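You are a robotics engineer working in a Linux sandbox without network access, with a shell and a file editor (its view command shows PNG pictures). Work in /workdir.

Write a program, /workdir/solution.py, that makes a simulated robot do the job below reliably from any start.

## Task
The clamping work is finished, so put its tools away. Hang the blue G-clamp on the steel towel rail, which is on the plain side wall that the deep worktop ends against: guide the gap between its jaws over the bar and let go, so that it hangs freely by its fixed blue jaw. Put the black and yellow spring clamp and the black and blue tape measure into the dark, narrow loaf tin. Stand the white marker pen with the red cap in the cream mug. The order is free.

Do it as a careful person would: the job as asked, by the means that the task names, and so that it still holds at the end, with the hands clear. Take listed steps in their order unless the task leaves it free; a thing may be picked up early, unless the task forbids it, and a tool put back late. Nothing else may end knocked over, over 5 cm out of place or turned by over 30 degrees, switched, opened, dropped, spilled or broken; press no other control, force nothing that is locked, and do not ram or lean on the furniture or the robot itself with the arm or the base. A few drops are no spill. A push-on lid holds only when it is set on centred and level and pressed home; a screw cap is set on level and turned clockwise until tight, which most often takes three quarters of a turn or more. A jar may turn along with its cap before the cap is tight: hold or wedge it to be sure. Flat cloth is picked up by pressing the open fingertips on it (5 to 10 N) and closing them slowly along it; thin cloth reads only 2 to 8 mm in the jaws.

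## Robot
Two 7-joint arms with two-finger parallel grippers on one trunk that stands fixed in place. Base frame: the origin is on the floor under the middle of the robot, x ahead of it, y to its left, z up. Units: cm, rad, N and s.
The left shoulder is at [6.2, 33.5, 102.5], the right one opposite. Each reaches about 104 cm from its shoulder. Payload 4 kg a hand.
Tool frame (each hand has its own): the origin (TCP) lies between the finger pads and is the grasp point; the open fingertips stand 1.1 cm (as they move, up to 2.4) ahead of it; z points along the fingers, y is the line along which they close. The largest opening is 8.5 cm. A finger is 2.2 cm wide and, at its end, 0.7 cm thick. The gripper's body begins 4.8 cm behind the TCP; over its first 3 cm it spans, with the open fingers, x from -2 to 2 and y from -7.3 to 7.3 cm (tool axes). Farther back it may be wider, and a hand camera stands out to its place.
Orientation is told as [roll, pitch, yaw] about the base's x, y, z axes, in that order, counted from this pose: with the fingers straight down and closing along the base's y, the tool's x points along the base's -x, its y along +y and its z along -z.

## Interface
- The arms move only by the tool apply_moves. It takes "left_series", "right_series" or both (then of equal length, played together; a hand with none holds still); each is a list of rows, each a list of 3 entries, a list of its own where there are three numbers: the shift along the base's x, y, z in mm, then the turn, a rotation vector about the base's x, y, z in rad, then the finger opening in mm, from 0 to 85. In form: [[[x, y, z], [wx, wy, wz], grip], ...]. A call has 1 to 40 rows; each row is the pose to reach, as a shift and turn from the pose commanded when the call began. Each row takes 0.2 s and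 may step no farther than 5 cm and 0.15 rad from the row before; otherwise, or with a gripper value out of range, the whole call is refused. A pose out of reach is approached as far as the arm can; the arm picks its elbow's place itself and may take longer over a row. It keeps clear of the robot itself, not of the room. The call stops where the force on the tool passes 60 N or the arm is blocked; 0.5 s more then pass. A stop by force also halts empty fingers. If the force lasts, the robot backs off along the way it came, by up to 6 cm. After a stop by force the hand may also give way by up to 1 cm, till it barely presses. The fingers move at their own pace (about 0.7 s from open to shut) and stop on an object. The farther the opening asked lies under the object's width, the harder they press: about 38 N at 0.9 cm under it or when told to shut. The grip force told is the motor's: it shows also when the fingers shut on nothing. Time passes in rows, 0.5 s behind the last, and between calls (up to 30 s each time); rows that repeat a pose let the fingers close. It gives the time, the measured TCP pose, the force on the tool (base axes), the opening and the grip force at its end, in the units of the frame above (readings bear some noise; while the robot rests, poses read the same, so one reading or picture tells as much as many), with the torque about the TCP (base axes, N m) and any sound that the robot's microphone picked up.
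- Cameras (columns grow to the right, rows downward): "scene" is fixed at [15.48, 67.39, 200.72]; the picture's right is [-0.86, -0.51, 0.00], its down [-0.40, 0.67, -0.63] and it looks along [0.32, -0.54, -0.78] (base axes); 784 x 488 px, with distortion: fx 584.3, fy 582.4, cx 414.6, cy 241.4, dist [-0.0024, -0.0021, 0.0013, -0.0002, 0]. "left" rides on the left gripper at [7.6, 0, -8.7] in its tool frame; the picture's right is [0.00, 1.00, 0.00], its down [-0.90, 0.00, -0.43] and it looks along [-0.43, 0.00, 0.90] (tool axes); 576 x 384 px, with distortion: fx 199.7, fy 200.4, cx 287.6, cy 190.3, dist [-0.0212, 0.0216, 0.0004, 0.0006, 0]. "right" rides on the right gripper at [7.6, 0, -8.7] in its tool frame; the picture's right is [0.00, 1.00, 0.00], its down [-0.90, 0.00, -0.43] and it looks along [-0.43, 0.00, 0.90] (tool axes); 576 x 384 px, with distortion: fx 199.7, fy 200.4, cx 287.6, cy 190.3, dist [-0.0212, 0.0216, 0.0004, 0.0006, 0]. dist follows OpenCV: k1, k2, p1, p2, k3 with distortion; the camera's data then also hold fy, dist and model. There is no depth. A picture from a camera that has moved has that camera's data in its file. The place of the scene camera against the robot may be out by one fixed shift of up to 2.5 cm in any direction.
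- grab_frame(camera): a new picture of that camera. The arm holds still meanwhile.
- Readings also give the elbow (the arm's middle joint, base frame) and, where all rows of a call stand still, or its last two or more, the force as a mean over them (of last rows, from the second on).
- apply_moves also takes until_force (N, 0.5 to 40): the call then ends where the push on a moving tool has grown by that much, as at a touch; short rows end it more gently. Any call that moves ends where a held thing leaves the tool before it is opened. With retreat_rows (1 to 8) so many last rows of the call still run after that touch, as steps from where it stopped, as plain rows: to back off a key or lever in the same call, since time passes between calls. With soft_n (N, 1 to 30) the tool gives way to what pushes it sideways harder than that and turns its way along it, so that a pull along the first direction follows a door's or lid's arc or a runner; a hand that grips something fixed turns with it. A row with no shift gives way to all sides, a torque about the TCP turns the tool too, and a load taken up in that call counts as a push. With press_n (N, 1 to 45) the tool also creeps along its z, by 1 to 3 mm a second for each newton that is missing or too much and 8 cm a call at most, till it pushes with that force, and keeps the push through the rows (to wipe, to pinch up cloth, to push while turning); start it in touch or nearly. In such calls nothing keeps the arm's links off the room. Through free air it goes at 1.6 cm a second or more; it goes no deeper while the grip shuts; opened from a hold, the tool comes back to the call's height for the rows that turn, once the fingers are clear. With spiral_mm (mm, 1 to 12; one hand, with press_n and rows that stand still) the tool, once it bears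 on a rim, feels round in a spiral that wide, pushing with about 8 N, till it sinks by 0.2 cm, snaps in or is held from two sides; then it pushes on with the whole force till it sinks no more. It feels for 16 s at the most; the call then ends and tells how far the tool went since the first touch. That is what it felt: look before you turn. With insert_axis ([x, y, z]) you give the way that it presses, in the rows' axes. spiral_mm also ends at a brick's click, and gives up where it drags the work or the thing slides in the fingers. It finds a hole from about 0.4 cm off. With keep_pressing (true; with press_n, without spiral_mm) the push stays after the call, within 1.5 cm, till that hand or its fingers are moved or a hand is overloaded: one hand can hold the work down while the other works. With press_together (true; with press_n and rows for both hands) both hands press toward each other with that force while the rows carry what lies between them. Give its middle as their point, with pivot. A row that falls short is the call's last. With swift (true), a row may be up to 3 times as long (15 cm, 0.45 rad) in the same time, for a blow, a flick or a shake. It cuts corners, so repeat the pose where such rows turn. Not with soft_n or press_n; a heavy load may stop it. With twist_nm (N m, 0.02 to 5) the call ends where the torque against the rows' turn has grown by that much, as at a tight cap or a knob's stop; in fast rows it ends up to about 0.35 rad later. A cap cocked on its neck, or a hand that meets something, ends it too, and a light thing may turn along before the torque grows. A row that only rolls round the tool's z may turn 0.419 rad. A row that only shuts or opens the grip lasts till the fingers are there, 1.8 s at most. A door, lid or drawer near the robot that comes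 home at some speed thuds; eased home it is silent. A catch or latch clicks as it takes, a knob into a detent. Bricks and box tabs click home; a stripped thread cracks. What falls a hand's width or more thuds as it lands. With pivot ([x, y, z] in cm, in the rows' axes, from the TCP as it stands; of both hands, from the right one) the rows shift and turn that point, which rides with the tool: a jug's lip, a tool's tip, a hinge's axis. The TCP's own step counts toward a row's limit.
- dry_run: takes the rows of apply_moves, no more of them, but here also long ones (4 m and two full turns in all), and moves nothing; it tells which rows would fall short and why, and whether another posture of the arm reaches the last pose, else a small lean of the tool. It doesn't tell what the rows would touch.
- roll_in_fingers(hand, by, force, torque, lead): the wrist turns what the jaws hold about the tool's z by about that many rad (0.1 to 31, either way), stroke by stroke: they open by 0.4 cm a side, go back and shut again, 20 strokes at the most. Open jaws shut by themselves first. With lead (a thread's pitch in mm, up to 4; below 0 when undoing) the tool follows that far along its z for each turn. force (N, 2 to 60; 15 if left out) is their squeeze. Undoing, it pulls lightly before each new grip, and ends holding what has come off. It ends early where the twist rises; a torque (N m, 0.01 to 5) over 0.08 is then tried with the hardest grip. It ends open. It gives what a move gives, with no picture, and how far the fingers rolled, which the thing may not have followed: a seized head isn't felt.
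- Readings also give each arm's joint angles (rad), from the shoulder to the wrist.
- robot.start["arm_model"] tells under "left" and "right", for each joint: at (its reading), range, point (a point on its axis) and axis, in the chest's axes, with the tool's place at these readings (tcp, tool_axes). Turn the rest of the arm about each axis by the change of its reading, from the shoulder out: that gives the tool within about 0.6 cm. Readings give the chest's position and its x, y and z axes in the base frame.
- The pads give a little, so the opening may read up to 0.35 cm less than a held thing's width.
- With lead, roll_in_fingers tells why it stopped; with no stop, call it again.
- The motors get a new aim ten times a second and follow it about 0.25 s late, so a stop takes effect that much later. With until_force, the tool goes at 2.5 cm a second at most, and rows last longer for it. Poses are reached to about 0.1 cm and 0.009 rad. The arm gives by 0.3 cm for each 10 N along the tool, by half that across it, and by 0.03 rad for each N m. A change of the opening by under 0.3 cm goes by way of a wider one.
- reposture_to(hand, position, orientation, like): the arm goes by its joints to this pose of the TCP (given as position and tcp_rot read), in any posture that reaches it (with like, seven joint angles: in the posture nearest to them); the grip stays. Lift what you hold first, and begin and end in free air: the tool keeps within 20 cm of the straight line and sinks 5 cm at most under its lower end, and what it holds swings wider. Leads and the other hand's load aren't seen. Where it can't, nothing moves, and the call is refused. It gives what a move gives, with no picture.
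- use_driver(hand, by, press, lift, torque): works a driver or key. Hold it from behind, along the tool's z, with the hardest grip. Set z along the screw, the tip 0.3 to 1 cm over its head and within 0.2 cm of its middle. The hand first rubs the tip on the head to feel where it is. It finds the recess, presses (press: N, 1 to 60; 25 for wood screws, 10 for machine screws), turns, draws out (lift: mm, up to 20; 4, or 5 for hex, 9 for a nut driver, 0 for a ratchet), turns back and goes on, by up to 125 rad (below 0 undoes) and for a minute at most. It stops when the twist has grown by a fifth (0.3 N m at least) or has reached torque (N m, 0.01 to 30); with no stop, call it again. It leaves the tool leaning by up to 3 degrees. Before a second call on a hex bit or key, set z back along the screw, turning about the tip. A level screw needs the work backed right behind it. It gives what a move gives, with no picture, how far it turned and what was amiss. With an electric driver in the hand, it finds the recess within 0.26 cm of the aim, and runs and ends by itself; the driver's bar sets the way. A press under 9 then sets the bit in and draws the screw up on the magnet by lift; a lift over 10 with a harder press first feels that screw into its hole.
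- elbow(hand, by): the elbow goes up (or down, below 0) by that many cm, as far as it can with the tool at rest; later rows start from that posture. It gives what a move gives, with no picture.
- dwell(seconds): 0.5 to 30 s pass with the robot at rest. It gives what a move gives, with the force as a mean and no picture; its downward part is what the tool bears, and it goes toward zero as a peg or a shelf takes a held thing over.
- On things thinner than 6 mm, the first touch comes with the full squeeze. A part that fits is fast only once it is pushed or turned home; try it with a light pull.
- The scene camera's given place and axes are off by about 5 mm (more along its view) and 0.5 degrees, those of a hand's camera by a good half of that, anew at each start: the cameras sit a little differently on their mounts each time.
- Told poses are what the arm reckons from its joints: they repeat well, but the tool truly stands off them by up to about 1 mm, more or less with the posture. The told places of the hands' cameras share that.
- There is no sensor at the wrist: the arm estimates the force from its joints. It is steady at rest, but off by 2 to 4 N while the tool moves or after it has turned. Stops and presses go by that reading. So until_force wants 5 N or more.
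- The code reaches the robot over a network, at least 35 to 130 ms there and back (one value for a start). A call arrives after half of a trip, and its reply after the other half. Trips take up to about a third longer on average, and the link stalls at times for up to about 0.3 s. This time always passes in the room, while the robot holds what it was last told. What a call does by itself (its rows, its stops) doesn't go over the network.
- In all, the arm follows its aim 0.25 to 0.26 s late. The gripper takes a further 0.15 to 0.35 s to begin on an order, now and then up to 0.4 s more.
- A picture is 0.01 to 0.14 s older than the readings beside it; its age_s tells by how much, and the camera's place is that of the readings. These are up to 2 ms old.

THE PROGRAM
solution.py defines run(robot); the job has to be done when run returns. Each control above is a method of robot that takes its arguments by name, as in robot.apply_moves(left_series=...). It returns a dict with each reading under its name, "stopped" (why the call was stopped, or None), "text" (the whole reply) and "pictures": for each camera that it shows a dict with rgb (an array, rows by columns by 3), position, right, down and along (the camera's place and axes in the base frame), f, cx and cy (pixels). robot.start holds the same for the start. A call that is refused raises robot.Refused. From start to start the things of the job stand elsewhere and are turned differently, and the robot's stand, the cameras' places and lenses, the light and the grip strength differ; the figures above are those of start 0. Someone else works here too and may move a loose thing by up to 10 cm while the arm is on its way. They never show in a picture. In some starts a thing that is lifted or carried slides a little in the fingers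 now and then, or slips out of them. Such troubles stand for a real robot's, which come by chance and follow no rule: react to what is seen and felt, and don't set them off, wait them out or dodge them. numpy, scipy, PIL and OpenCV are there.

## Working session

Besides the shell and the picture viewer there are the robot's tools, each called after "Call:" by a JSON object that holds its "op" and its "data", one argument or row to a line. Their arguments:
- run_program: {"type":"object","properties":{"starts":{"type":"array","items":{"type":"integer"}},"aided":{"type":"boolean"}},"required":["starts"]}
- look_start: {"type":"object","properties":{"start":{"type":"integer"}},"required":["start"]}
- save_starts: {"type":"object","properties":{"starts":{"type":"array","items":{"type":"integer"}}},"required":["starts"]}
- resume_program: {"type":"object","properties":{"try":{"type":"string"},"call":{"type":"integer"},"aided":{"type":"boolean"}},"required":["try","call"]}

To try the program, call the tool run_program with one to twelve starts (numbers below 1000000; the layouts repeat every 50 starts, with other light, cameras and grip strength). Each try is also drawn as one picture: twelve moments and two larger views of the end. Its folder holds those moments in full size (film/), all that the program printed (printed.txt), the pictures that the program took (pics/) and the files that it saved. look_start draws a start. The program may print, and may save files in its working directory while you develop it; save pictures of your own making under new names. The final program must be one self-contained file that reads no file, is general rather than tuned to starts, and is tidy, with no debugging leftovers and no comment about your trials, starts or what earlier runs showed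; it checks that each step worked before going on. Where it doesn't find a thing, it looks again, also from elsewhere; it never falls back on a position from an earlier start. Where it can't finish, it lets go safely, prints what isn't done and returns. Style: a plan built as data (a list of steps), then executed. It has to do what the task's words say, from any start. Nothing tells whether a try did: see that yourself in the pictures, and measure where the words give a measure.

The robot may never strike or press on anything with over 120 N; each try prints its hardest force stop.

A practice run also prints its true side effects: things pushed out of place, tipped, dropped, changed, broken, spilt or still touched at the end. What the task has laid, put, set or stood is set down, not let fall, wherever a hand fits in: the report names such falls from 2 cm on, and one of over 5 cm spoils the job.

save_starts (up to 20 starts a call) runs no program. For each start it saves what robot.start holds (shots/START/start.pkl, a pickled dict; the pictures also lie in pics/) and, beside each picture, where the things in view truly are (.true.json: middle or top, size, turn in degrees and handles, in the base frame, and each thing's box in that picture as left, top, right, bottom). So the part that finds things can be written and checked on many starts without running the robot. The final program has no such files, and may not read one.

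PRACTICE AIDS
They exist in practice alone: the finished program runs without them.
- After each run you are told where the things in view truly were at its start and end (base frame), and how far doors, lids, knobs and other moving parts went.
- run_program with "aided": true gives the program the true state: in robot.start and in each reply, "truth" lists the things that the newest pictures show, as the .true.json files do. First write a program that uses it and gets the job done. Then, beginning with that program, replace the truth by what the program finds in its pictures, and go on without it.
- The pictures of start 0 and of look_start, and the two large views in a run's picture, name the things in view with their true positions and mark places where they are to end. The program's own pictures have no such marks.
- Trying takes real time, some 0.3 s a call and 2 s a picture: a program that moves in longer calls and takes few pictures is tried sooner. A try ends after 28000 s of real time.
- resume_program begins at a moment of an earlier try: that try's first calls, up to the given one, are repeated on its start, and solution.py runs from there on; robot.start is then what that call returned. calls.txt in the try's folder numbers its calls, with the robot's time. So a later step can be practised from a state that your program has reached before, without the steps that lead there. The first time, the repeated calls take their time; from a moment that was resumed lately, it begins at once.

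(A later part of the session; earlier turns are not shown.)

```bash
cd /workdir && cat src/h_planner.py
```

```text
# ------------------------------------------------------------------ planning

PARKED = np.array([0, -0.25, 0, 1.25, 0, 1.85, 1.6])
PLAY = 2.0
HANDOVER_COST = 2.5
EASY_SQUEEZE = 13.0
TIP_GAP = -0.05


def opening_for(width):
    """How far the fingers open to take or release something so wide."""
    return np.minimum(width + PLAY, WIDE_OPEN)


@dataclass
class Grasps:
    """Tool poses in a thing's frame, with the width that each pinches and how far the fingertips reach past it."""
    tools: np.ndarray
    widths: np.ndarray
    bites: np.ndarray
    costs: np.ndarray

    def __getitem__(self, index):
        return Grasps(self.tools[index], self.widths[index], self.bites[index], self.costs[index])

    def load(self, name, index):
        return Load(name, inverse(self.tools[index]), self.bites[index])

    @property
    def openings(self):
        return opening_for(self.widths)

    def strain(self, shape, poses):
        """Cost of the squeeze that keeps the thing from turning in each grasp; the poses broadcast against the grasps.

        Flat pads resist a turn in the thing's own plane far better than one out of it.
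        """
        pads = self.tools[:, :3, 3] + (fingertip(self.widths) - 1.2)[:, None] * self.tools[:, :3, 2]
        x, y, _ = (shape.balance - pads).T * shape.weight / EASY_SQUEEZE
        up = np.moveaxis(poses[..., 2, :3], -1, 0)
        return (x * x + y * y) * up[2] ** 2 + (0.3 * (x * up[1] - y * up[0])) ** 2

    def pull(self, shape, poses):
        """Cost of the share of the thing's weight that draws it out toward the fingertips."""
        down = -(poses[..., 2, :3] * self.tools[:, :3, 2]).sum(axis=-1)
        return shape.weight * np.maximum(down - 0.3, 0)

    def frailty(self, shape):
        """Cost of carrying a heavy thing by a narrow part, which can roll between the pads, or with their very tips."""
        return 0.12 * (shape.weight / self.widths) ** 2 + 0.26 * (shape.weight * np.maximum(1.05 - self.bites, 0)) ** 2


def site_grasps(shape):
    """Every approach to every site that keeps the open hand off the thing."""
    angle, flip = combinations(np.radians(np.arange(0, 360, 12)), [0, np.pi])
    rows = []
    for site in shape.sites:
        frame = facing(site.point, Z if abs(site.closing[2]) < 0.5 else X, site.closing) @ turn(Z, -np.pi / 2)
        tools = frame @ turn(Y, angle) @ turn(Z, flip) @ shift(0, 0, site.bite - fingertip(site.width))
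        balls = np.vstack([finger_balls(opening_for(site.width)), HAND_BODY])
        free = clearance(tools[:, None] @ shift(-np.arange(0, 6, 0.7)[:, None] * Z), balls, shape.solids(np.eye(4))).min(axis=1)
        rows += [(tool, site.width, site.bite, site.cost + 0.5 * max(0.6 - room, 0)) for tool, room in zip(tools, free) if room > 0.15]
    return Grasps(*map(np.array, zip(*rows)))


def hand_gaps(first, second):
    """Clearance between two hands on one thing, for each pair of their grasps."""
    a, b = ([carry_balls(tool, hand_balls(opening)) for tool, opening in zip(each.tools, each.openings)] for each in (first, second))
    starts, b = np.cumsum([0] + [len(balls) for balls in b[:-1]]), np.vstack(b)
    return np.array([np.minimum.reduceat(Cluster(balls).distance(b[:, :3]) - b[:, 3], starts) for balls in a])


def cheapest_path(nodes, costs, true_cost):
    """The nodes on the cheapest way from the first to the second; only edges that come into question are worked out."""
    checked = set()
    for _ in range(1500):
        before, path = dijkstra(costs, indices=0, return_predecessors=True)[1], [1]
        while path[0] > 0:
            path.insert(0, before[path[0]])
        if path[0] < 0:
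            break
        unchecked = sorted(set(zip(path, path[1:])) - checked, key=min)
        if not unchecked:
            return nodes[path]
        a, b = unchecked[0]
        costs[a, b] = costs[b, a] = true_cost(nodes[a], nodes[b])
        checked |= {(a, b), (b, a)}
    return None


@dataclass
class Stroke:
    """Straight moves of one hand through its key poses, begun in a given posture."""
    hand: str
    keys: np.ndarray
    posture: np.ndarray
    width: float
    cost: float = 0.0
    index: int = 0

    @property
    def opening(self):
        return opening_for(self.width)


@dataclass
class Options:
    """Many possible strokes: their costs so far, the widths and the weight that they pinch, and a way to get their key poses."""
    costs: np.ndarray
    widths: np.ndarray
    weight: float
    keys: callable


class Planner:
    """Chooses grasps, places, viewpoints and ways that the arms can reach without touching anything."""

    def __init__(self, rig, scene):
        self.rig, self.scene = rig, scene
        self.random = np.random.default_rng(0)
        self.site_grasps = {name: site_grasps(shape) for name, shape in SHAPES.items() if shape.sites}
        self.onward, self.tried_holds = {}, {name: [] for name in SHAPES}
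        self.waypoints = {hand: PARKED[None] for hand in HANDS}
        self.parked = {hand: Stroke(hand, arm.chain(PARKED[None])[2], PARKED, WIDE_OPEN) for hand, arm in rig.arms.items()}

    def _usual_room(self, hand):
        """The room as it is while the other arm is parked."""
        return self.scene.room() + [Cluster(self.sweep(self.parked[other(hand)]) + [0, 0, 0, 3])]

    def _present_room(self, hand):
        return self.scene.room() + [Cluster(self.rig.cluster(other(hand)).balls + [0, 0, 0, 3])]

    def _mount(self, hand):
        return Box(shift(self.rig.arms[hand].shoulder - 10 * Z), (7, 7, 18))

    def _bay(self, hand):
        """The space beside and behind the place where an arm parks."""
        return Box(shift(-30, 125 * np.sign(self.rig.arms[hand].shoulder[1]), 100), (50, 100, 200))

    def _postures(self, hand, keys, weight, solids, origin=None):
        """For each series of tool poses, the cost of the best way to hold the arm, and its first posture.

        origin is the posture that a load is carried from or to, if that is not the present one.
        """
        arm = self.rig.arms[hand]
        q = arm.postures(keys.reshape(-1, 4, 4)).reshape(keys.shape[:2] + (-1, 7))
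        places, axes, _ = arm.chain(q[:, :, :len(arm.SWIVELS)])
        room = np.tile(gap(arm.links(places), arm.RADII, solids, care=8.0).min(axis=1), 4)
        margin = arm.margin(q).min(axis=1)
        jump = abs(np.diff(q, axis=1)).max(axis=(1, 3), initial=0)
        change = abs(q[:, 0] - (self.rig.joints(hand) if origin is None else origin))
        toil = 0.12 if origin is not None or hand in self.rig.loads else 0.03
        costs = np.tile(0.3 * arm.SWIVELS ** 2 + arm.overload(places, axes, weight).max(axis=1), 4)
        costs += 0.4 * np.sqrt(change.max(axis=-1)) + toil * change.sum(axis=-1)
        costs += 2 * np.maximum(0.45 - margin, 0) + 0.1 * (8 - room) + 0.3 * jump
        costs[(margin < 0.12) | (room < 2) | (jump > 1.0)] = np.inf
        best = costs.argmin(axis=1)
        return costs.min(axis=1), q[np.arange(len(q)), 0, best]

    def _rate(self, hand, options, solids, groups=None, room=None):
        """Total costs and postures of the options, worked out until each group's best is known."""
        arm, room = self.rig.arms[hand], room or self._usual_room(hand)
        groups = np.zeros(len(options.costs), int) if groups is None else groups
        waiting = np.argsort(options.costs)[:np.isfinite(options.costs).sum()]
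        best, totals, postures = np.full(groups.max(initial=0) + 1, np.inf), np.full(len(groups), np.inf), {}
        for _ in range(60):
            batch, waiting = waiting[:250], waiting[250:]
            if not len(batch):
                break
            keys = options.keys(batch)
            steps = keys[:, :-1, None] + np.diff(keys, axis=1)[:, :, None] * np.arange(3)[:, None, None] / 3
            steps = np.concatenate([steps.reshape(len(keys), -1, 4, 4), keys[:, -1:]], axis=1)
            free = np.where(arm.slack(arm.wrists(keys)).min(axis=1) > 1.2, 1.5, -1.0)
            for balls, against, spare, chosen in [(HAND_BODY, room + solids + [self._mount(hand)], 0.7, True)] + [
                    (finger_balls(opening_for(width)), self.scene.fittings() + solids, 0.0, options.widths[batch] == width)
                    for width in np.unique(options.widths[batch])]:
                chosen = chosen & (free > 0.2)
                free[chosen] = np.minimum(free[chosen], clearance(steps[chosen], balls, against, 2.2).min(axis=1) - spare)
            batch, keys, free = (each[free > 0.2] for each in (batch, keys, free))
            if len(batch):
                costs, q = self._postures(hand, keys, options.weight, room + solids)
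                totals[batch] = options.costs[batch] + costs + 0.6 * (1.5 - free) ** 2
                postures.update(zip(batch, q))
                np.minimum.at(best, groups[batch], totals[batch])
                waiting = waiting[options.costs[waiting] + 0.5 < best[groups[waiting]]]
        return totals, postures

    def _traced(self, hand, keys, q, solids):
        """The exact first posture, if the arm can follow the keys from it."""
        arm = self.rig.arms[hand]
        q, reached = arm.follow(q, keys[0], rounds=8)
        way = [q]
        for pose in [pose for a, b in zip(keys, keys[1:]) for pose in between(a, b, 3.0, 0.15)]:
            q, arrived = arm.follow(q, pose)
            way.append(q)
            reached &= arrived
        places, _, poses = arm.chain(np.array(way))
        room = min(gap(arm.links(places), arm.RADII, solids).min(), arm.own_gap(places, poses, self.rig.burden(hand)).min())
        return way[0] if reached and arm.margin(np.array(way)).min() > 0.06 and room > 1 else None

    def _strokes(self, hand, options, totals, postures, room=None):
        """The rated options that bear a close check, best first."""
        for index in np.argsort(totals)[:min(25, np.isfinite(totals).sum())]:
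            keys = options.keys(np.array([index]))[0]
            posture = self._traced(hand, keys, postures[index], room or self._usual_room(hand))
            if posture is not None:
                yield Stroke(hand, keys, posture, options.widths[index], totals[index], index)

    def _best(self, hand, options, solids, room):
        """The best of the options to which the arm has a way from where it is."""
        strokes = self._strokes(hand, options, *self._rate(hand, options, solids, room=room), room)
        return next((stroke for stroke in islice(strokes, 7) if self.route(hand, stroke.posture, rounds=1) is not None), None)

    def _pinches(self, name):
        """Grasps from above with the fingertips no lower than the worktop: their tool poses, and how each holds the thing."""
        grasps = self.site_grasps[name]
        tools = self.scene.poses[name] @ grasps.tools
        index, roll = combinations(np.flatnonzero((tools[:, 2, 2] < -0.55) & (abs(tools[:, 2, 1]) < 0.3)), np.radians(np.arange(-24, 25, 6)))
        grasps, tools = grasps[index], tools[index]
        points = tools[:, :3, 3] + (fingertip(grasps.widths) - grasps.bites)[:, None] * tools[:, :3, 2]
        faces = points[:, 2] + np.outer([-0.5, 0.5], grasps.widths * tools[:, 2, 1])
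        tools = about(points, (roll - np.arcsin(tools[:, 2, 1]))[:, None] * unit(np.cross(tools[:, :3, 1], Z))) @ tools
        lowest = np.minimum(*[tools[:, 2, 3] + fingertip(opening) * tools[:, 2, 2] - 1.1 * abs(tools[:, 2, 0])
                              - (opening / 2 + 0.7) * abs(tools[:, 2, 1]) for opening in (grasps.widths, grasps.openings)])
        back = np.maximum(WORKTOP + TIP_GAP - lowest, 0) / -tools[:, 2, 2]
        tools, grasps.tools = (each @ shift(-back[:, None] * Z) for each in (tools, grasps.tools))
        tips = tools[:, 2, 3] + fingertip(grasps.widths) * tools[:, 2, 2] + np.outer([-0.5, 0.5], grasps.widths * tools[:, 2, 1])
        grasps.bites = (faces - tips).min(axis=0) + 0.6 * abs(tools[:, 2, 0])
        grasps.costs += (1 + SHAPES[name].weight) * (np.maximum(0.83 - grasps.bites, 0) ** 2 + abs(roll)) + 0.5 * (1 + tools[:, 2, 2])
        for pose, width in self.tried_holds[name]:
            grasps.costs += 0.7 * (apart(grasps.tools, inverse(pose))[1] < 0.5) + 0.5 * (grasps.widths == width)
        return tools[grasps.bites > -0.2], grasps[grasps.bites > -0.2]

    def _pick_options(self, hand, name):
        """Strokes that pinch a thing and lift it away from the edge.

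        Where its weight would twist it, it is first reared up on its far end. The worktop shares the weight at first.
        """
        pose, shape, arm = self.scene.poses[name], SHAPES[name], self.rig.arms[hand]
        tools, holds = self._pinches(name)
        index, rear = combinations(np.arange(len(tools)), np.radians([0, 40, 65]))
        useful = (rear == 0) | (holds.strain(shape, pose)[index] > 1.2)
        tools, holds, rear = tools[index[useful]], holds[index[useful]], rear[useful]
        pads = tools[:, :3, 3] + tools[:, :3, 2]
        axes = unit(np.cross(Z, carry(pose, np.array([shape.balance]))[0] - pads))
        motions = np.stack([about(pads, share * rear[:, None] * axes) for share in (0, 1 / 3, 2 / 3, 1)], axis=1)
        sunk = WORKTOP - carry(motions @ pose, shape.corners[::3])[..., 2].min(axis=-1)
        rising = shift((sunk - sunk[:, :1])[..., None] * Z) @ motions @ tools[:, None]
        inward = arm.drawn_in(shift(self.scene.inward(name)) @ rising[:, -1], shape.weight)
        lifted = [arm.eased(shift(height * Z) @ inward) for height in (3.5, 12)]
        keys = np.stack([arm.eased(shift(12 * Z) @ tools), tools @ shift(-5 * Z), *np.moveaxis(rising, 1, 0),
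                         shift(2 * Z) @ rising[:, -1], *lifted], axis=1)
        holds.costs += holds.strain(shape, motions[:, -1] @ pose) + 0.8 * rear
        return Options(holds.costs, holds.widths, shape.weight / 2, lambda batch: keys[batch]), holds

    def _risk(self, name, grasps, poses):
        """Cost of the chance that a thing turns in the fingers, or slides out where it would fall badly."""
        return grasps.strain(SHAPES[name], poses) + 1.3 * self.scene.exposure(poses) * grasps.pull(SHAPES[name], poses)

    def _place_options(self, hand, name, goals, grasps):
        """Every goal with every grasp: the way in, and then the hand drawn back."""
        arm, count = self.rig.arms[hand], len(grasps.costs)
        costs = goals.costs[:, None] + grasps.costs + self._risk(name, grasps, goals.ways[:, -1:])
        costs += self.scene.exposure(goals.ways[:, -1:]) * grasps.frailty(SHAPES[name])
        costs[clearance(goals.ways[:, 0], SHAPES[name].balls, [self._mount(each) for each in HANDS]) < 1.5] = np.inf
        for key in (1, -1):
            costs[arm.slack(carry(goals.ways[:, key], arm.wrists(grasps.tools))) < 1.2] = np.inf
        costs[carry(goals.ways[:, -1], arm.wrists(grasps.tools))[..., 2] < WORKTOP + 8] = np.inf

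        def keys(batch):
            tools = goals.ways[batch // count] @ grasps.tools[batch % count, None]
            tools[:, 0] = arm.eased(tools[:, 0])
< truncated lines 275-282 >
...name, goals, grasps)
        totals = self._rate(hand, options, self.scene.solids(name), groups * each)[0]
        return totals.reshape(-1, len(grasps.costs)).min(axis=0, initial=np.inf)

    def _passing_costs(self, name, grasps, onward):
        """What it costs to pass the thing from each grasp to each site grasp of the other hand, and go on."""
        gaps = hand_gaps(grasps, self.site_grasps[name])
        costs = HANDOVER_COST + 0.3 * grasps.frailty(SHAPES[name])[:, None] + 0.5 * np.maximum(3 - gaps, 0) + onward
        return np.where(gaps > 0.8, costs, np.inf)

    def _onward_costs(self, hand, name, home):
        """What it costs a hand to bring the thing home from each site grasp: by itself, and with one more handover."""
        if (name, home) not in self.onward:
            grasps, goals = self.site_grasps[name], self.scene.goals(name, home)
            direct = {each: self._direct_costs(each, name, goals, grasps) for each in HANDS}
            self.onward[name, home] = {each: (
                direct[each], grasps.costs + self._passing_costs(name, grasps, direct[other(each)]).min(axis=1)) for each in HANDS}
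        return self.onward[name, home][hand]

    def pick(self, name, home, hands=HANDS):
        """The best stroke to pick a thing up for its way home, and the load that it gives."""
        goals, solids, rated, found = self.scene.goals(name, home), self.scene.solids(name), [], []
        self.onward.clear()
        for hand in hands:
            options, holds = self._pick_options(hand, name)
            holds.costs, postures = self._rate(hand, options, solids, np.arange(len(holds.costs)))
            rated.append((hand, options, holds, postures, np.argsort(holds.costs)[:min(120, np.isfinite(holds.costs).sum())]))
        for passing in (False, True):
            for hand, options, holds, postures, good in [each for each in rated if len(each[-1])]:
                totals = np.full(len(holds.costs), np.inf)
                if passing:
                    onward = np.minimum(*self._onward_costs(other(hand), name, home))
                    totals[good] = holds.costs[good] + self._passing_costs(name, holds[good], onward).min(axis=1)
                else:
                    totals[good] = self._direct_costs(hand, name, goals, holds[good], each=False)
                stroke = next(self._strokes(hand, options, totals, postures), None)
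                if stroke:
                    found.append((stroke, holds.load(name, stroke.index)))
            if any(stroke.cost < 2 * HANDOVER_COST for stroke, _ in found):
                break
        if not found:
            raise Setback(f"no grasp of the {name} leads to the {home}")
        return min(found, key=lambda each: each[0].cost)

    def still_clear(self, stroke, name):
        """Whether a stroke still keeps the hand off everything but the named thing."""
        way = np.concatenate([between(a, b, 1.0, 0.1) for a, b in zip(stroke.keys, stroke.keys[1:])])
        balls = np.vstack([finger_balls(stroke.opening), HAND_BODY])
        return clearance(way, balls, self.scene.solids(name) + self.scene.fittings()).min() > 0

    def _present_grasp(self, hand):
        load = self.rig.loads[hand]
        return Grasps(*(np.array([each]) for each in (inverse(load.pose), self.rig.opening(hand), load.bite, 0.0)))

    def place(self, hand, home, begun=None):
        """The best stroke that brings what the hand holds home, if there is one; a begun one is given up only for good reason."""
        name = self.rig.loads[hand].name
        options = self._place_options(hand, name, self.scene.goals(name, home), self._present_grasp(hand))
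        if begun:
            options.costs[begun.index] -= 0.7
        return self._best(hand, options, self.scene.solids(name), self._present_room(hand))

    def handover(self, giver, home, limit, last):
        """Strokes of giver and taker, and the taker's load, if that costs under the limit.

        Unless this is the last handover, it may be a step toward another.
        """
        name, taker = self.rig.loads[giver].name, other(giver)
        grasps, goals, found = self.site_grasps[name], self.scene.goals(name, home), []
        direct, indirect = self._onward_costs(taker, name, home)
        indirect = indirect + (np.inf if last else 0)
        costs = self._passing_costs(name, self._present_grasp(giver), np.minimum(direct, indirect))[0]
        for index in np.argsort(costs)[:min(14, (costs < limit).sum())]:
            options = self._place_options(taker, name, goals, grasps[[index]])
            placing = next(self._strokes(taker, options, *self._rate(taker, options, self.scene.solids(name))), None)
            if placing or np.isfinite(indirect[index]):
                strokes = self._meeting(giver, grasps[[index]], placing if direct[index] < indirect[index] else None)
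                if strokes:
                    found.append((costs[index] + strokes[0].cost, *strokes, grasps.load(name, index)))
            if len(found) == 6:
                break
        return min(found, key=lambda each: each[0])[1:] if found else None

    def _meeting_poses(self, present, final, count=12000):
        """Random poses for a thing between the arms: any way up, as it is held now, or as it is to end."""
        spread = self.random.uniform(0, 1, (count, 1)) * self.random.normal(size=(2, count, 3))
        poses = spin(1.5 * spread[0]) @ present
        poses[::2] = turn(Z, self.random.uniform(0, 2 * np.pi, count // 2)) @ spin(0.6 * spread[0, ::2]) @ final
        poses[:, :3, 3] = self.random.uniform([36, -30, 108], [82, 30, 130], (count, 3))
        poses[1::6, :3, 3] = present[:3, 3] + 12 * spread[1, 1::6]
        return poses

    def _meeting(self, giver, taking, placing):
        """Strokes in which the giver offers its load and the taker grasps it, well placed for the stroke that follows."""
        name, taker, present = self.rig.loads[giver].name, other(giver), self.rig.held(giver)
        grasps = {giver: self._present_grasp(giver), taker: taking}
        origins = {giver: self.rig.joints(giver), taker: placing.posture if placing else None}
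        poses = self._meeting_poses(present, placing.keys[3] @ inverse(taking.tools[0]) if placing else present)
        room, keys, postures = self.scene.room() + [self.scene.no_fly()], {}, {}
        distance, angle = apart(present, poses)
        totals = grasps[giver].frailty(SHAPES[name]) * (0.02 * distance + 0.5 * angle + self.scene.exposure(poses, caution=10))
        totals += 1.5 * self.scene.exposure(poses)
        for hand, backs in ((giver, [[0], [-8]]), (taker, [[-8], [0]])):
            arm, keys[hand] = self.rig.arms[hand], poses[:, None] @ grasps[hand].tools @ shift(backs * Z)
            wrists = arm.wrists(keys[hand])
            totals += 2 * self._risk(name, grasps[hand], poses) + 0.05 * np.maximum(15 - wrists[:, 0, 1] * np.sign(arm.shoulder[1]), 0)
            totals[(arm.slack(wrists).min(axis=1) < 4) | (wrists[:, 0, 2] < WORKTOP + 16)] = np.inf
        totals[clearance(poses, SHAPES[name].balls, room) < 4] = np.inf
        chosen = np.argsort(totals)[:400]
        for hand, origin in origins.items():
            costs, postures[hand] = self._postures(hand, keys[hand][chosen], SHAPES[name].weight, room, origin)
            if origin is not None:
                tools = self.rig.arms[hand].chain(np.linspace(origin, postures[hand], 9))[2]
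                costs += 0.4 * self._hazard(name, grasps[hand], tools).mean(axis=0)
            totals[chosen] += costs
        for i in np.argsort(totals[chosen])[:min(30, np.isfinite(totals[chosen]).sum())]:
            strokes = []
            for hand, grasp in grasps.items():
                solids = room + [Cluster(self.rig.arms[other(hand)].balls(postures[other(hand)][i]) + [0, 0, 0, 4])]
                series = keys[hand][chosen[i]]
                posture = self._traced(hand, series, postures[hand][i], solids)
                if posture is not None and clearance(series, hand_balls(grasp.openings[0]), solids).min() > 2:
                    strokes.append(Stroke(hand, series, posture, grasp.widths[0], totals[chosen[i]]))
            if len(strokes) == 2:
                return strokes
        return None

    def sweep(self, stroke):
        """Balls around all that an arm passes through in a stroke."""
        arm, q, balls = self.rig.arms[stroke.hand], stroke.posture, []
        for key in stroke.keys:
            q = arm.follow(q, key, rounds=8)[0]
            balls += [arm.balls(q), carry_balls(key, hand_balls(stroke.opening))]
        return np.vstack(balls)

    def viewpoint(self, hand, points, distance, direction, leeway=np.pi, beside=None, count=5000):
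        """A pose from which the hand's camera sees the points, from about the given distance and direction.

        leeway is the largest angle off that direction; beside is a stroke that the other arm is about to make.
        """
        arm, middle, burden = self.rig.arms[hand], points.mean(axis=0), self.rig.burden(hand)
        wanted = unit(unit(direction) + self.random.normal(size=(count, 3)) * self.random.uniform(0, 0.7, (count, 1)))
        reach = self.random.uniform(0.9, 1.3, count) + self.random.exponential(0.15, count)
        cameras = facing(middle + wanted * distance * reach[:, None], -wanted, self.random.normal(size=(count, 3)))
        cameras = cameras @ spin(self.random.uniform([-0.55, -0.4, 0], [0.05, 0.4, 0], (count, 3)))
        tools = cameras @ inverse(CAMERA_IN_TOOL)
        rival = self.sweep(beside) if beside else self.rig.cluster(other(hand)).balls
        rays = unit(carry(inverse(cameras), points))
        seen = (abs(rays[..., 0]) < 1.25 * rays[..., 2]) & (abs(rays[..., 1]) < 0.85 * rays[..., 2])
        seen &= ~hidden(CAMERA_IN_TOOL[None, :3, 3], carry(inverse(tools), points), burden)
        seen &= ~hidden(cameras[:, :3, 3], points[None], rival[::2])
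        askew = np.arccos(np.clip(wanted @ unit(direction), -1, 1))
        costs = 4 * (1 - seen.mean(axis=1)) + 1.5 * askew + 1.5 * reach + 0.3 * self._present_hazard(hand, tools)
        solids = self.scene.solids() + [self.scene.no_fly()]
        room = self._present_room(hand) + [Cluster(rival + [0, 0, 0, 7]), self._bay(other(hand))]
        costs[(seen.mean(axis=1) < 0.5) | (askew > leeway) | (arm.slack(arm.wrists(tools)) < 3)] = np.inf
        fair = np.flatnonzero(np.isfinite(costs))
        costs[fair[clearance(tools[fair], burden, room + solids) < 3]] = np.inf
        options = Options(costs, np.full(count, self.rig.opening(hand)), self.rig.weight(hand), lambda batch: tools[batch, None])
        return self._best(hand, options, solids, room)

    def _hazard(self, name, grasp, tools):
        """How far each tool pose puts a held thing at risk; that counts most where it would fall badly."""
        shape, poses = SHAPES[name], tools @ inverse(grasp.tools[0])
        overtaxed = np.maximum(grasp.strain(shape, poses) - 1, 0)
        return 2 * overtaxed + self.scene.exposure(poses) * (10 * (overtaxed + grasp.pull(shape, poses)) + 0.6 * grasp.frailty(shape))

    def _present_hazard(self, hand, tools):
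        load = self.rig.loads.get(hand)
        return self._hazard(load.name, self._present_grasp(hand), tools) if load else np.zeros(tools.shape[:-2])

    def route(self, hand, goal, rounds=4):
        """Postures from the present one to the goal, between which the joints can go straight, if there are any."""
        arm, start, burden = self.rig.arms[hand], self.rig.joints(hand), self.rig.burden(hand)
        solids = self.scene.room() + self.scene.solids() + [self.rig.cluster(other(hand))]

        def room(q):
            places, _, poses = arm.chain(q)
            return np.min([gap(arm.links(places), arm.RADII, solids) - 1, arm.own_gap(places, poses, burden),
                           clearance(poses, burden, solids + [self.scene.no_fly(), self._mount(hand)])], axis=0)

        def hazard(q):
            places, axes, poses = arm.chain(q)
            return self._present_hazard(hand, poses) + 3 * arm.overload(places, axes, self.rig.weight(hand))

        ends = np.array([start, goal])
        tight = room(ends)[:, None] - 0.3

        def effort(a, b):
            """The length of a straight piece, weighted by its hazard; zero if it is blocked."""
            way = np.linspace(a, b, 3 + int(abs(b - a).sum() / 0.08))
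            passable = (room(way) > np.minimum((tight + 8 * cdist(ends, way, "chebyshev")).min(axis=0), 3.0)).all()
            return passable * (np.linalg.norm(b - a) * (1 + hazard(way).mean()) + 0.3)

        if 0 < effort(start, goal) < np.linalg.norm(goal - start) + 0.5:
            return ends
        path = None
        for _ in range(rounds):
            known, fresh = (each[(arm.margin(each) > 0.15) & (room(each) > 3.2)]
                            for each in (self.waypoints[hand], self._postures_near(hand, ends if path is None else path)))
            nodes = np.vstack([ends, known, fresh[np.argsort(hazard(fresh) // 3, kind="stable")[:150]]])
            hazards = sum(hazard(nodes + share * (nodes[:, None] - nodes)) for share in (0.1, 0.3, 0.5)) / 8
            path = cheapest_path(nodes, cdist(nodes, nodes) * (1 + hazards + hazards.T) + 0.3, effort)
            if path is not None:
                older = self.waypoints[hand][cdist(self.waypoints[hand], path).min(axis=1) > 0]
                self.waypoints[hand] = np.vstack([path[1:-1], older[:25]])
                if hazard(np.linspace(path[:-1], path[1:], 12)).max() < 3:
                    break
        return path

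    def _postures_near(self, hand, way, count=900):
        """Random postures about a way: drawn toward the open air, to just above its start or to just above and short of its end.

        Half of them hold a load the same way up as at the end.
        """
        arm, legs = self.rig.arms[hand], self.random.integers(len(way) - 1, size=count)
        samples = way[legs] + (way[legs + 1] - way[legs]) * self.random.uniform(-0.4, 1.4, (count, 1)).clip(0, 1)
        samples += self.random.normal(size=samples.shape) * self.random.uniform(0, 0.9, (count, 1)) ** 2
        poses = arm.chain(samples)[2]
        open_air = self.random.normal(arm.shoulder * [1, 0.6, 1] + [35, 0, 35], 14, (count, 3))
        poses[:, :3, 3] += self.random.uniform(-0.3, 1, (count, 1)).clip(0) * (open_air - poses[:, :3, 3])
        first, last = arm.chain(way[[0, -1]])[2]
        if hand in self.rig.loads:
            up = poses[::2, :3, :3] @ last[2, :3]
            poses[::2] = about(poses[::2, :3, 3], unit(np.cross(up, Z)) * np.arccos(up[:, 2:].clip(-1, 1))) @ poses[::2]
        poses[::5, :3, 3] = self.random.normal(first[:3, 3] + 9 * Z, 4, (count // 5, 3))
        poses[1::10] = shift(self.random.normal(8 * Z, 4, (count // 10, 3))) @ last @ shift(self.random.uniform(-20, 6, (count // 10, 1)).clip(max=0) * Z)
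        samples[1::10] = way[-1]
        return arm.follow(samples, poses)[0]
```

```bash
cd /workdir && cat src/i_eyes.py src/g_scene.py
```

```text
# ------------------------------------------------------------ keeping watch

SEEK_ORDER = [G_CLAMP, MUG, SPRING_CLAMP, TAPE, TIN, MARKER]
WITHIN_REACH = np.array([(x, y) for x in (15, 45, 75, 105) for y in range(-105, 106, 30)
                         if 15 < np.hypot(x - 6, abs(y) - 33) < 100], float)
SURE = 0.45
CLEAR_LEAD = 0.35
NEAREST_LOOK = {TIN: 23.0}


class Eyes:
    """Brings the scene and the loads up to date from pictures."""

    def __init__(self, rig, scene):
        self.rig, self.scene = rig, scene
        self.rail_views = []

    def others(self, name):
        held = [(SHAPES[load.name], self.rig.held(hand)) for hand, load in self.rig.loads.items() if load.name != name]
        return self.scene.others(name) + held

    def expected(self, name, picture):
        """How well a picture bears out the pose in which a thing is thought to rest."""
        pose = self.scene.poses[name]
        return close_patch(picture, SHAPES[name], pose, self.others(name)).judge(pose)

    def spot(self, name, picture, lead=0.05):
        """The match for a resting thing where it is thought to be, unless one nearby is better by the lead."""
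        shape, pose, others = SHAPES[name], self.scene.poses[name], self.others(name)
        there, near = settle(shape, picture, pose, others), seek(shape, picture, [pose[:2, 3]], 13, others)
        if name in self.scene.taken_from:
            there, near = (prop_up(shape, picture, each, others) for each in (there, near))
        return near if near.pose is not None and near.rank > there.rank + lead else there

    def scan(self, picture, places):
        """Seeks the things that are missing around the places, and fits them again among their neighbours."""
        held = [load.name for load in self.rig.loads.values()]
        missing = [name for name in SEEK_ORDER if name not in self.scene.poses and name not in held]
        for name in missing * 2:
            if name in self.scene.poses:
                sighting = settle(SHAPES[name], picture, self.scene.poses[name], self.others(name))
            else:
                sighting = seek(SHAPES[name], picture, places, 16, self.others(name))
            if sighting.merit > SURE and self.scene.on_worktop(sighting.pose[:2, 3]):
                self.scene.move(name, sighting.pose)

    def refresh(self, picture, reach=50, whole=0.85):
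        """Fixes the loose things that a hand's camera sees whole and from above, and tells their names.

        whole is the share of a thing that has to show. A poorer view counts only where it shows that a thing has been moved.
        """
        fixed = []
        for name in [name for name in SEEK_ORDER if name in self.scene.poses and name not in self.scene.homes]:
            pose = self.scene.poses[name]
            line = picture.eye - carry(pose, SHAPES[name].centre[None])[0]
            if NEAREST_LOOK.get(name, 0) < np.linalg.norm(line) < reach:
                sighting = self.spot(name, picture)
                if sighting.visible > whole and sighting.merit > SURE and unit(line)[2] > 0.74:
                    self.scene.move(name, sighting.pose)
                    self.scene.doubted.discard(name)
                    fixed.append(name)
                elif (sighting.merit > SURE and displacement(SHAPES[name], pose, sighting.pose) > 3
                      and sighting.rank > self.expected(name, picture).rank + 0.25):
                    self.scene.move(name, sighting.pose)
                    self.scene.doubted.add(name)
        return fixed

    def confirm(self, name, pictures, tolerance):
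        """Whether a resting thing is where it is thought to be; None if no picture shows that place well."""
        pose = self.scene.poses[name]
        views = [(self.expected(name, picture), picture) for picture in pictures
                 if np.linalg.norm(picture.eye - pose[:3, 3]) > NEAREST_LOOK.get(name, 0)]
        expected, picture = max(views, key=lambda view: view[0].visible, default=(Sighting(), None))
        if expected.visible < 0.55:
            return None
        sighting = self.spot(name, picture, CLEAR_LEAD)
        offset = (sighting.pose - pose)[:3, 3]
        across = np.linalg.norm(np.cross(offset, unit(picture.eye - pose[:3, 3])))
        stays = max(across, np.linalg.norm(offset) / 2.5) < tolerance or sighting.rank < expected.rank + 0.1
        return bool(stays and sighting.match > 0.3)

    def fit_load(self, hand, pictures):
        """Finds how a held thing sits in the fingers. It can slide and turn between the pads; a heavy one can also twist them."""
        load, tool = self.rig.loads[hand], self.rig.tool(hand)
        shape, believed = SHAPES[load.name], self.rig.held(hand)
        pads = tool @ shift(0, 0, fingertip(self.rig.opening(hand)) - 0.8)
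        turns, freedoms = turn(Y, np.radians([0, -15, 15, -35, 35, -60, 60, -90, 90])), [0, 2, 4]
        if shape.weight > 3:
            turns, freedoms = np.concatenate([turns, turn(X, np.radians([-20, 20, -45, 45, -80, 80]))]), [0, 2, 4, 3, 5]
        seeds = pads @ turns @ inverse(pads) @ believed
        patches = [close_patch(picture, shape, seeds[:3], self.others(load.name)) for picture in pictures]

        def score(pose):
            slip, angle = apart(inverse(pads) @ pose @ inverse(believed) @ pads, np.eye(4))
            return sum(patch.fit(pose) for patch in patches) - shape.radius * (0.08 * slip ** 2 + 0.5 * angle ** 2)

        pose = max((polish(score, seed, pads, freedoms[:4]) for seed in seeds), key=score)
        pose = polish(score, pose, pads, freedoms, step=0.4)
        if score(pose) > score(believed) + 0.1 * shape.radius:
            load.pose = inverse(tool) @ pose

    def add_rail_view(self, picture, afresh):
        """Fits the rail to this and the earlier views, and tells whether this one bears it out."""
        views = self.rail_views + [RailView(picture)]
        results = [fit_rail(views, self.scene.rail)] if self.scene.rail is not None else []
        if afresh:
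            joints = [self.rig.arms[hand].chain(self.rig.joints(hand))[0] for hand in HANDS]
            results.append(find_rail(views, np.vstack(joints + [pose[:3, 3] for pose in self.scene.poses.values()])))
        pose, supports = max(results, key=lambda result: sum(result[1]))
        if supports[-1] > SURE:
            near = [view for view in views if np.linalg.norm(view.picture.eye - pose[:3, 3]) < 75]
            self.rail_views = near[-4:] if len(near) > 1 else views
            self.scene.set_rail(pose)
        return supports[-1] > SURE

    def at_home(self, name, home, picture):
        """Whether a picture shows the thing at home; if so, its pose there is noted."""
        self.refresh(picture)
        shape, others = SHAPES[name], self.others(name)
        if home == TIN:
            sighting = seek(shape, picture, [self.scene.poses[TIN][:2, 3]], 10, others, WORKTOP + TIN_FLOOR)
            inside = sighting.pose is not None and SHAPES[TIN].parts[0].box.at(self.scene.poses[TIN]).distance(sighting.pose[:3, 3]) < 0
        else:
            seeds = self.scene.settled_poses(name, home)
            patch = close_patch(picture, shape, seeds, others)
            seed = max(seeds, key=patch.fit)
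            patch = close_patch(picture, shape, seed, others)
            sighting = patch.judge(polish(lambda pose: patch.fit(pose) - 0.2 * displacement(shape, seed, pose) ** 2,
                                          seed, seed, list(range(6)), step=0.4))
            inside = displacement(shape, seed, sighting.pose) < 4
        if not (inside and sighting.merit > 0.25):
            return False
        self.scene.poses[name], self.scene.homes[name] = sighting.pose, home
        return True


# ------------------------------------- what is where, and where it shall go

SPARE_PLACE = "worktop"
TIN_FLOOR, MUG_FLOOR, MUG_RIM = 0.4, 0.7, 9.5
SEAT = np.array([7.0, 1.0, 0])
GAP_MIDDLE = 5.3
# How far from the middle of the mug the pen passes its rim, and how it leans.
PEN_STANCES = [(0.5, 0.0), (1.5, 0.0), (2.5, 0.14), (2.5, 0.28), (2.5, 0.4), (2.5, 0.52)]


@dataclass
class Goals:
    """Ways for a held thing, four poses each, that end where it is let go; and what each costs."""
    ways: np.ndarray
    costs: np.ndarray


def lowered(poses, costs, heights):
    return Goals(shift(np.array(heights)[:, None] * Z) @ poses[:, None], costs)


class Scene:
    """What is believed about the room. Poses are those of the things that no hand holds."""

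    def __init__(self):
        self.poses, self.homes, self.last_seen, self.taken_from = {}, {}, {}, {}
        self.rail = self.bench = None
        self.doubted = {RAIL}

    def others(self, name):
        """Shapes and poses of all but a thing and its contents."""
        return [(SHAPES[each], pose) for each, pose in self.poses.items() if name not in (each, self.homes.get(each, ""))]

    def move(self, name, pose):
        """Notes where a thing rests; what has been put into it goes along."""
        old = self.poses.get(name, pose)
        if SHAPES[name].symmetric and old[:3, 0] @ pose[:3, 0] < 0:
            pose = pose @ turn(Z, np.pi)
        for each in [each for each, home in self.homes.items() if home == name]:
            self.poses[each] = pose @ inverse(old) @ self.poses[each]
        self.poses[name] = self.last_seen[name] = pose

    def forget(self, name):
        self.poses.pop(name, None)
        self.homes.pop(name, None)

    def solids(self, but=None):
        return [solid for shape, pose in self.others(but) for solid in shape.solids(pose)]

    def set_rail(self, rail):
        """Also sets the bench's frame: on the worktop, level with the foremost thing, x to the back."""
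        self.rail = rail
        resting = [pose[:3, 3] for pose in self.last_seen.values() if pose[2, 3] < WORKTOP + 4]
        depths = carry(inverse(rail), np.array(resting or [80 * X]))[:, 0]
        foremost = depths[abs(depths).argmin()]
        self.bench = rail @ shift(foremost, 0, WORKTOP - rail[2, 3]) @ turn(Z, 0 if foremost > 0 else np.pi)

    def fittings(self):
        """The wall and the rail."""
        if self.rail is None:
            return []
        parts = [rod("", (-RAIL_HALF, 0, 0), (RAIL_HALF, 0, 0), 2 * RAIL_RADIUS)]
        parts += [rod("", (x, RAIL_RADIUS, 0), (x, -RAIL_DEPTH, 0), 2.4 * RAIL_RADIUS) for x in (-RAIL_HALF, RAIL_HALF)]
        return [box.at(self.rail) for box in [Box(shift(0, -RAIL_DEPTH - 50, 0), (300, 50, 300))] + [part.box for part in parts]]

    def room(self):
        """All that is fixed, with a rising allowance for whatever stands at the back of the worktop."""
        solids = TRUNK + self.fittings() + [Box(shift(0, 0, WORKTOP - 50), (300, 300, 50)), Box(shift(-75, 0, 100), (50, 300, 200))]
        if self.bench is not None:
            solids += [Box(self.bench @ shift(74, 0, 0), (50, 300, 5)),
                       Box(self.bench @ shift(27, 0, 5) @ turn(Y, -np.pi / 4) @ shift(0, 0, -50), (300, 300, 50))]
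        return solids

    def no_fly(self):
        """The layer over the worktop in which loose things may stand."""
        if self.bench is None:
            return Box(shift(0, 0, WORKTOP), (300, 300, 10.5))
        return Box(self.bench @ shift(90, 0, 0), (100, 300, 10.5))

    def exposure(self, poses, caution=0):
        """How badly a thing would fall from each pose, from 0 low over the worktop to 1 high up or over the floor."""
        bench = shift(45, 0, WORKTOP) if self.bench is None else self.bench
        depth, _, height = np.moveaxis((inverse(bench) @ poses)[..., :3, 3], -1, 0)
        return np.maximum(ramp(depth, 1 + caution, -4), ramp(height, 30 - 1.5 * caution, 50))

    def inward(self, name):
        """The shift that takes a thing away from the worktop's edge as far as there is room for it."""
        if self.bench is None:
            return np.zeros(3)
        poses = shift(np.arange(1, 6)[:, None] * self.bench[:3, 0]) @ self.poses[name]
        useful = (clearance(poses, SHAPES[name].balls, self.solids(name)) > 0) & ((inverse(self.bench) @ poses)[:, 0, 3] < 9)
        return np.cumprod(useful).sum() * self.bench[:3, 0]

    def on_worktop(self, place):
        """Whether a thing could rest at a place."""
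        return self.bench is None or (inverse(self.bench) @ shift(*place, WORKTOP))[0, 3] > -25

    def landmarks(self, name):
        """Points that a camera should take in to see a thing or the rail."""
        if name == RAIL:
            return carry(self.rail, RAIL_LINE[::2])
        corners = SHAPES[name].corners
        return carry(self.poses[name], corners[::len(corners) // 14 | 1])

    def goals(self, name, home):
        return {RAIL: self._on_rail, TIN: self._in_tin, MUG: self._in_mug, SPARE_PLACE: self._set_aside}[home](name)

    def settled_poses(self, name, home):
        """Poses in which a thing may have come to rest on the rail or in the mug."""
        if home == RAIL:
            along, skew, seat = combinations(np.arange(-18, 18.1, 0.75), np.radians(np.arange(-50, 51, 20)), [-1.5, 0, 1])
            hooks = SEAT + seat[:, None] * Y
            swing = np.arctan2(*(hooks - SHAPES[name].balance)[:, 1::-1].T)
            return self.rail @ shift(along[:, None] * X) @ turn(Z, skew) @ turn(Y, -np.pi / 2) @ turn(Z, -swing) @ shift(-hooks)
        yaw, (out, lean) = np.radians(np.arange(0, 360, 15))[:, None], np.array(PEN_STANCES).T
        rim = shift(self.poses[MUG][:3, 3]) @ turn(Z, yaw) @ shift(out[:, None] * X + MUG_RIM * Z) @ turn(Y, lean - np.pi / 2)
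        return (rim @ shift((6.7 - (MUG_RIM - MUG_FLOOR) / np.cos(lean))[:, None] * X)).reshape(-1, 4, 4)

    def _on_rail(self, name):
        """The gap between the jaws passes level over the bar, and then the fixed jaw comes down on it."""
        along, skew, tip, lean = combinations([-15, -11, -6, 0, 6, 11, 15], np.radians([-35, -25, -12, 0, 12, 25, 35]),
                                              np.radians([-4, 4, 14]), np.radians([-20, -10, 0, 10, 20]))
        seats = SEAT - (1 / np.cos(skew) - 1)[:, None] * 1.2 * Y
        seated = shift(along[:, None] * X) @ turn(Y, lean) @ turn(X, tip) @ turn(Z, skew) @ turn(Y, -np.pi / 2) @ shift(-seats)
        lift = SEAT[0] - GAP_MIDDLE
        offsets = np.array([(0, 10.5, lift), (0, 7, lift), (0, 0, lift), (0, 0, 0)])
        ways = self.rail @ shift(along[:, None, None] * X) @ turn(X, tip)[:, None] @ shift(offsets) @ turn(X, -tip)[:, None]
        costs = (along / 18) ** 2 + 2 * skew ** 2 + 6 * skew ** 4 + 3 * abs(tip - 0.07) + 2 * abs(lean) + 6 * lean ** 2
        return Goals(ways @ shift(-along[:, None, None] * X) @ seated[:, None], costs)

    def _in_mug(self, name):
        """The pen goes in cap up, foot first."""
        leans = np.radians([-20, -10, 0, 10, 20])
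        yaw, a, b = combinations(np.radians(np.arange(0, 360, 15)), leans[1:-1], leans)
        poses = turn(Z, yaw) @ turn(X, a) @ turn(Y, b - np.pi / 2) @ shift(2.3 * X)
        poses[:, 2, 3] += MUG_FLOOR - carry(poses, SHAPES[name].corners)[..., 2].min(axis=1)
        return lowered(shift(self.poses[MUG][:3, 3]) @ poses, 1.5 * abs(a) + 6 * b ** 2, [12, MUG_RIM, 5, 0])

    def _tilted(self, shape, yaws):
        """The resting attitudes with the tilts that a far reach calls for, and their resting heights."""
        rest, yaw, a, b = combinations(range(len(shape.rests)), yaws, np.radians(np.arange(-45, 46, 9)), np.radians(np.arange(-24, 25, 12)))
        attitudes = np.array(shape.rests)[rest]
        heights = attitudes[:, 2, 3].copy()
        attitudes[:, 2, 3] = 0
        return turn(X, a) @ turn(Y, b) @ turn(Z, yaw) @ attitudes, heights, 0.8 * np.hypot(a, b)

    def _set_aside(self, name):
        shape = SHAPES[name]
        poses, heights, costs = self._tilted(shape, np.radians(np.arange(0, 360, 30)))
        poses[:, 2, 3] = -carry(poses, shape.corners)[..., 2].min(axis=1)
        costs = costs + 0.6 * (poses[:, 2, 3] - heights)
        index, x, y = combinations(np.argsort(costs)[:300], [-4, 0, 4], [-4, 0, 4])
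        poses = shift(*self.taken_from[name][:2, 3], WORKTOP) @ shift(np.c_[x, y, 0 * x]) @ poses[index]
        free = clearance(poses, shape.balls, self.solids(name)) > 0.5
        return lowered(poses[free], (costs[index] + 0.15 * np.hypot(x, y))[free], [12, 8, 4.5, 0])

    def _tin_relief(self, scale):
        """Heights of the tin's floor, walls and contents on a grid about its middle."""
        x, y = np.meshgrid(np.arange(-20 * scale, 20 * scale) / scale, np.arange(-20 * scale, 20 * scale) / scale)
        relief = (TIN_FLOOR + 6.2 * np.maximum(np.maximum(abs(x) - 10.5, abs(y) - 4.6), 0)).astype(np.float32)
        for name in [name for name, home in self.homes.items() if home == TIN]:
            corners, layer = carry(inverse(self.poses[TIN]) @ self.poses[name], SHAPES[name].corners), np.zeros_like(relief)
            cv2.fillConvexPoly(layer, cv2.convexHull(((corners[:, :2] + 20) * scale).astype(np.int32)), corners[:, 2].max())
            relief = np.maximum(relief, layer)
        return relief

    def _in_tin(self, name, scale=5):
        """The thing is lowered onto the relief; low, roomy places near an end of the tin cost least."""
        shape, relief = SHAPES[name], self._tin_relief(scale)
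        attitudes, heights, tilts = self._tilted(shape, np.arange(4) * np.pi / 2)
        x, y = combinations(np.arange(-8.8, 8.9, 0.8), np.arange(-2.4, 2.5, 0.6))
        widened = cv2.dilate(relief, np.ones((7, 7)))
        poses, costs = [], []
        for attitude, height, tilt in zip(attitudes, heights, tilts):
            points = carry(attitude, shape.corners)
            columns, rows = (np.round((points[:, i] + offset[:, None] + 20) * scale).astype(int) for i, offset in enumerate((x, y)))
            z, roomy_z = ((levels[rows, columns] - points[:, 2]).max(axis=1) for levels in (relief, widened))
            drop = z - TIN_FLOOR - height
            cost = tilt + (0.6 + 0.3 * drop) * drop + 0.15 * (roomy_z - z) + 0.15 * np.maximum(10.3 - abs(x) - abs(points[:, 0]).max(), 0)
            for i in np.argsort(cost)[:40]:
                for above in (0, 1, 2, 3):
                    if drop[i] + above < 4.4 and cost[i] < 7:
                        poses.append(shift(x[i], y[i], z[i] + above) @ attitude)
                        costs.append(cost[i] + (0.8 + 0.25 * above) * above)
        return lowered(self.poses[TIN] @ np.reshape(poses, (-1, 4, 4)), np.array(costs), [12, 8, 4.5, 0])
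```

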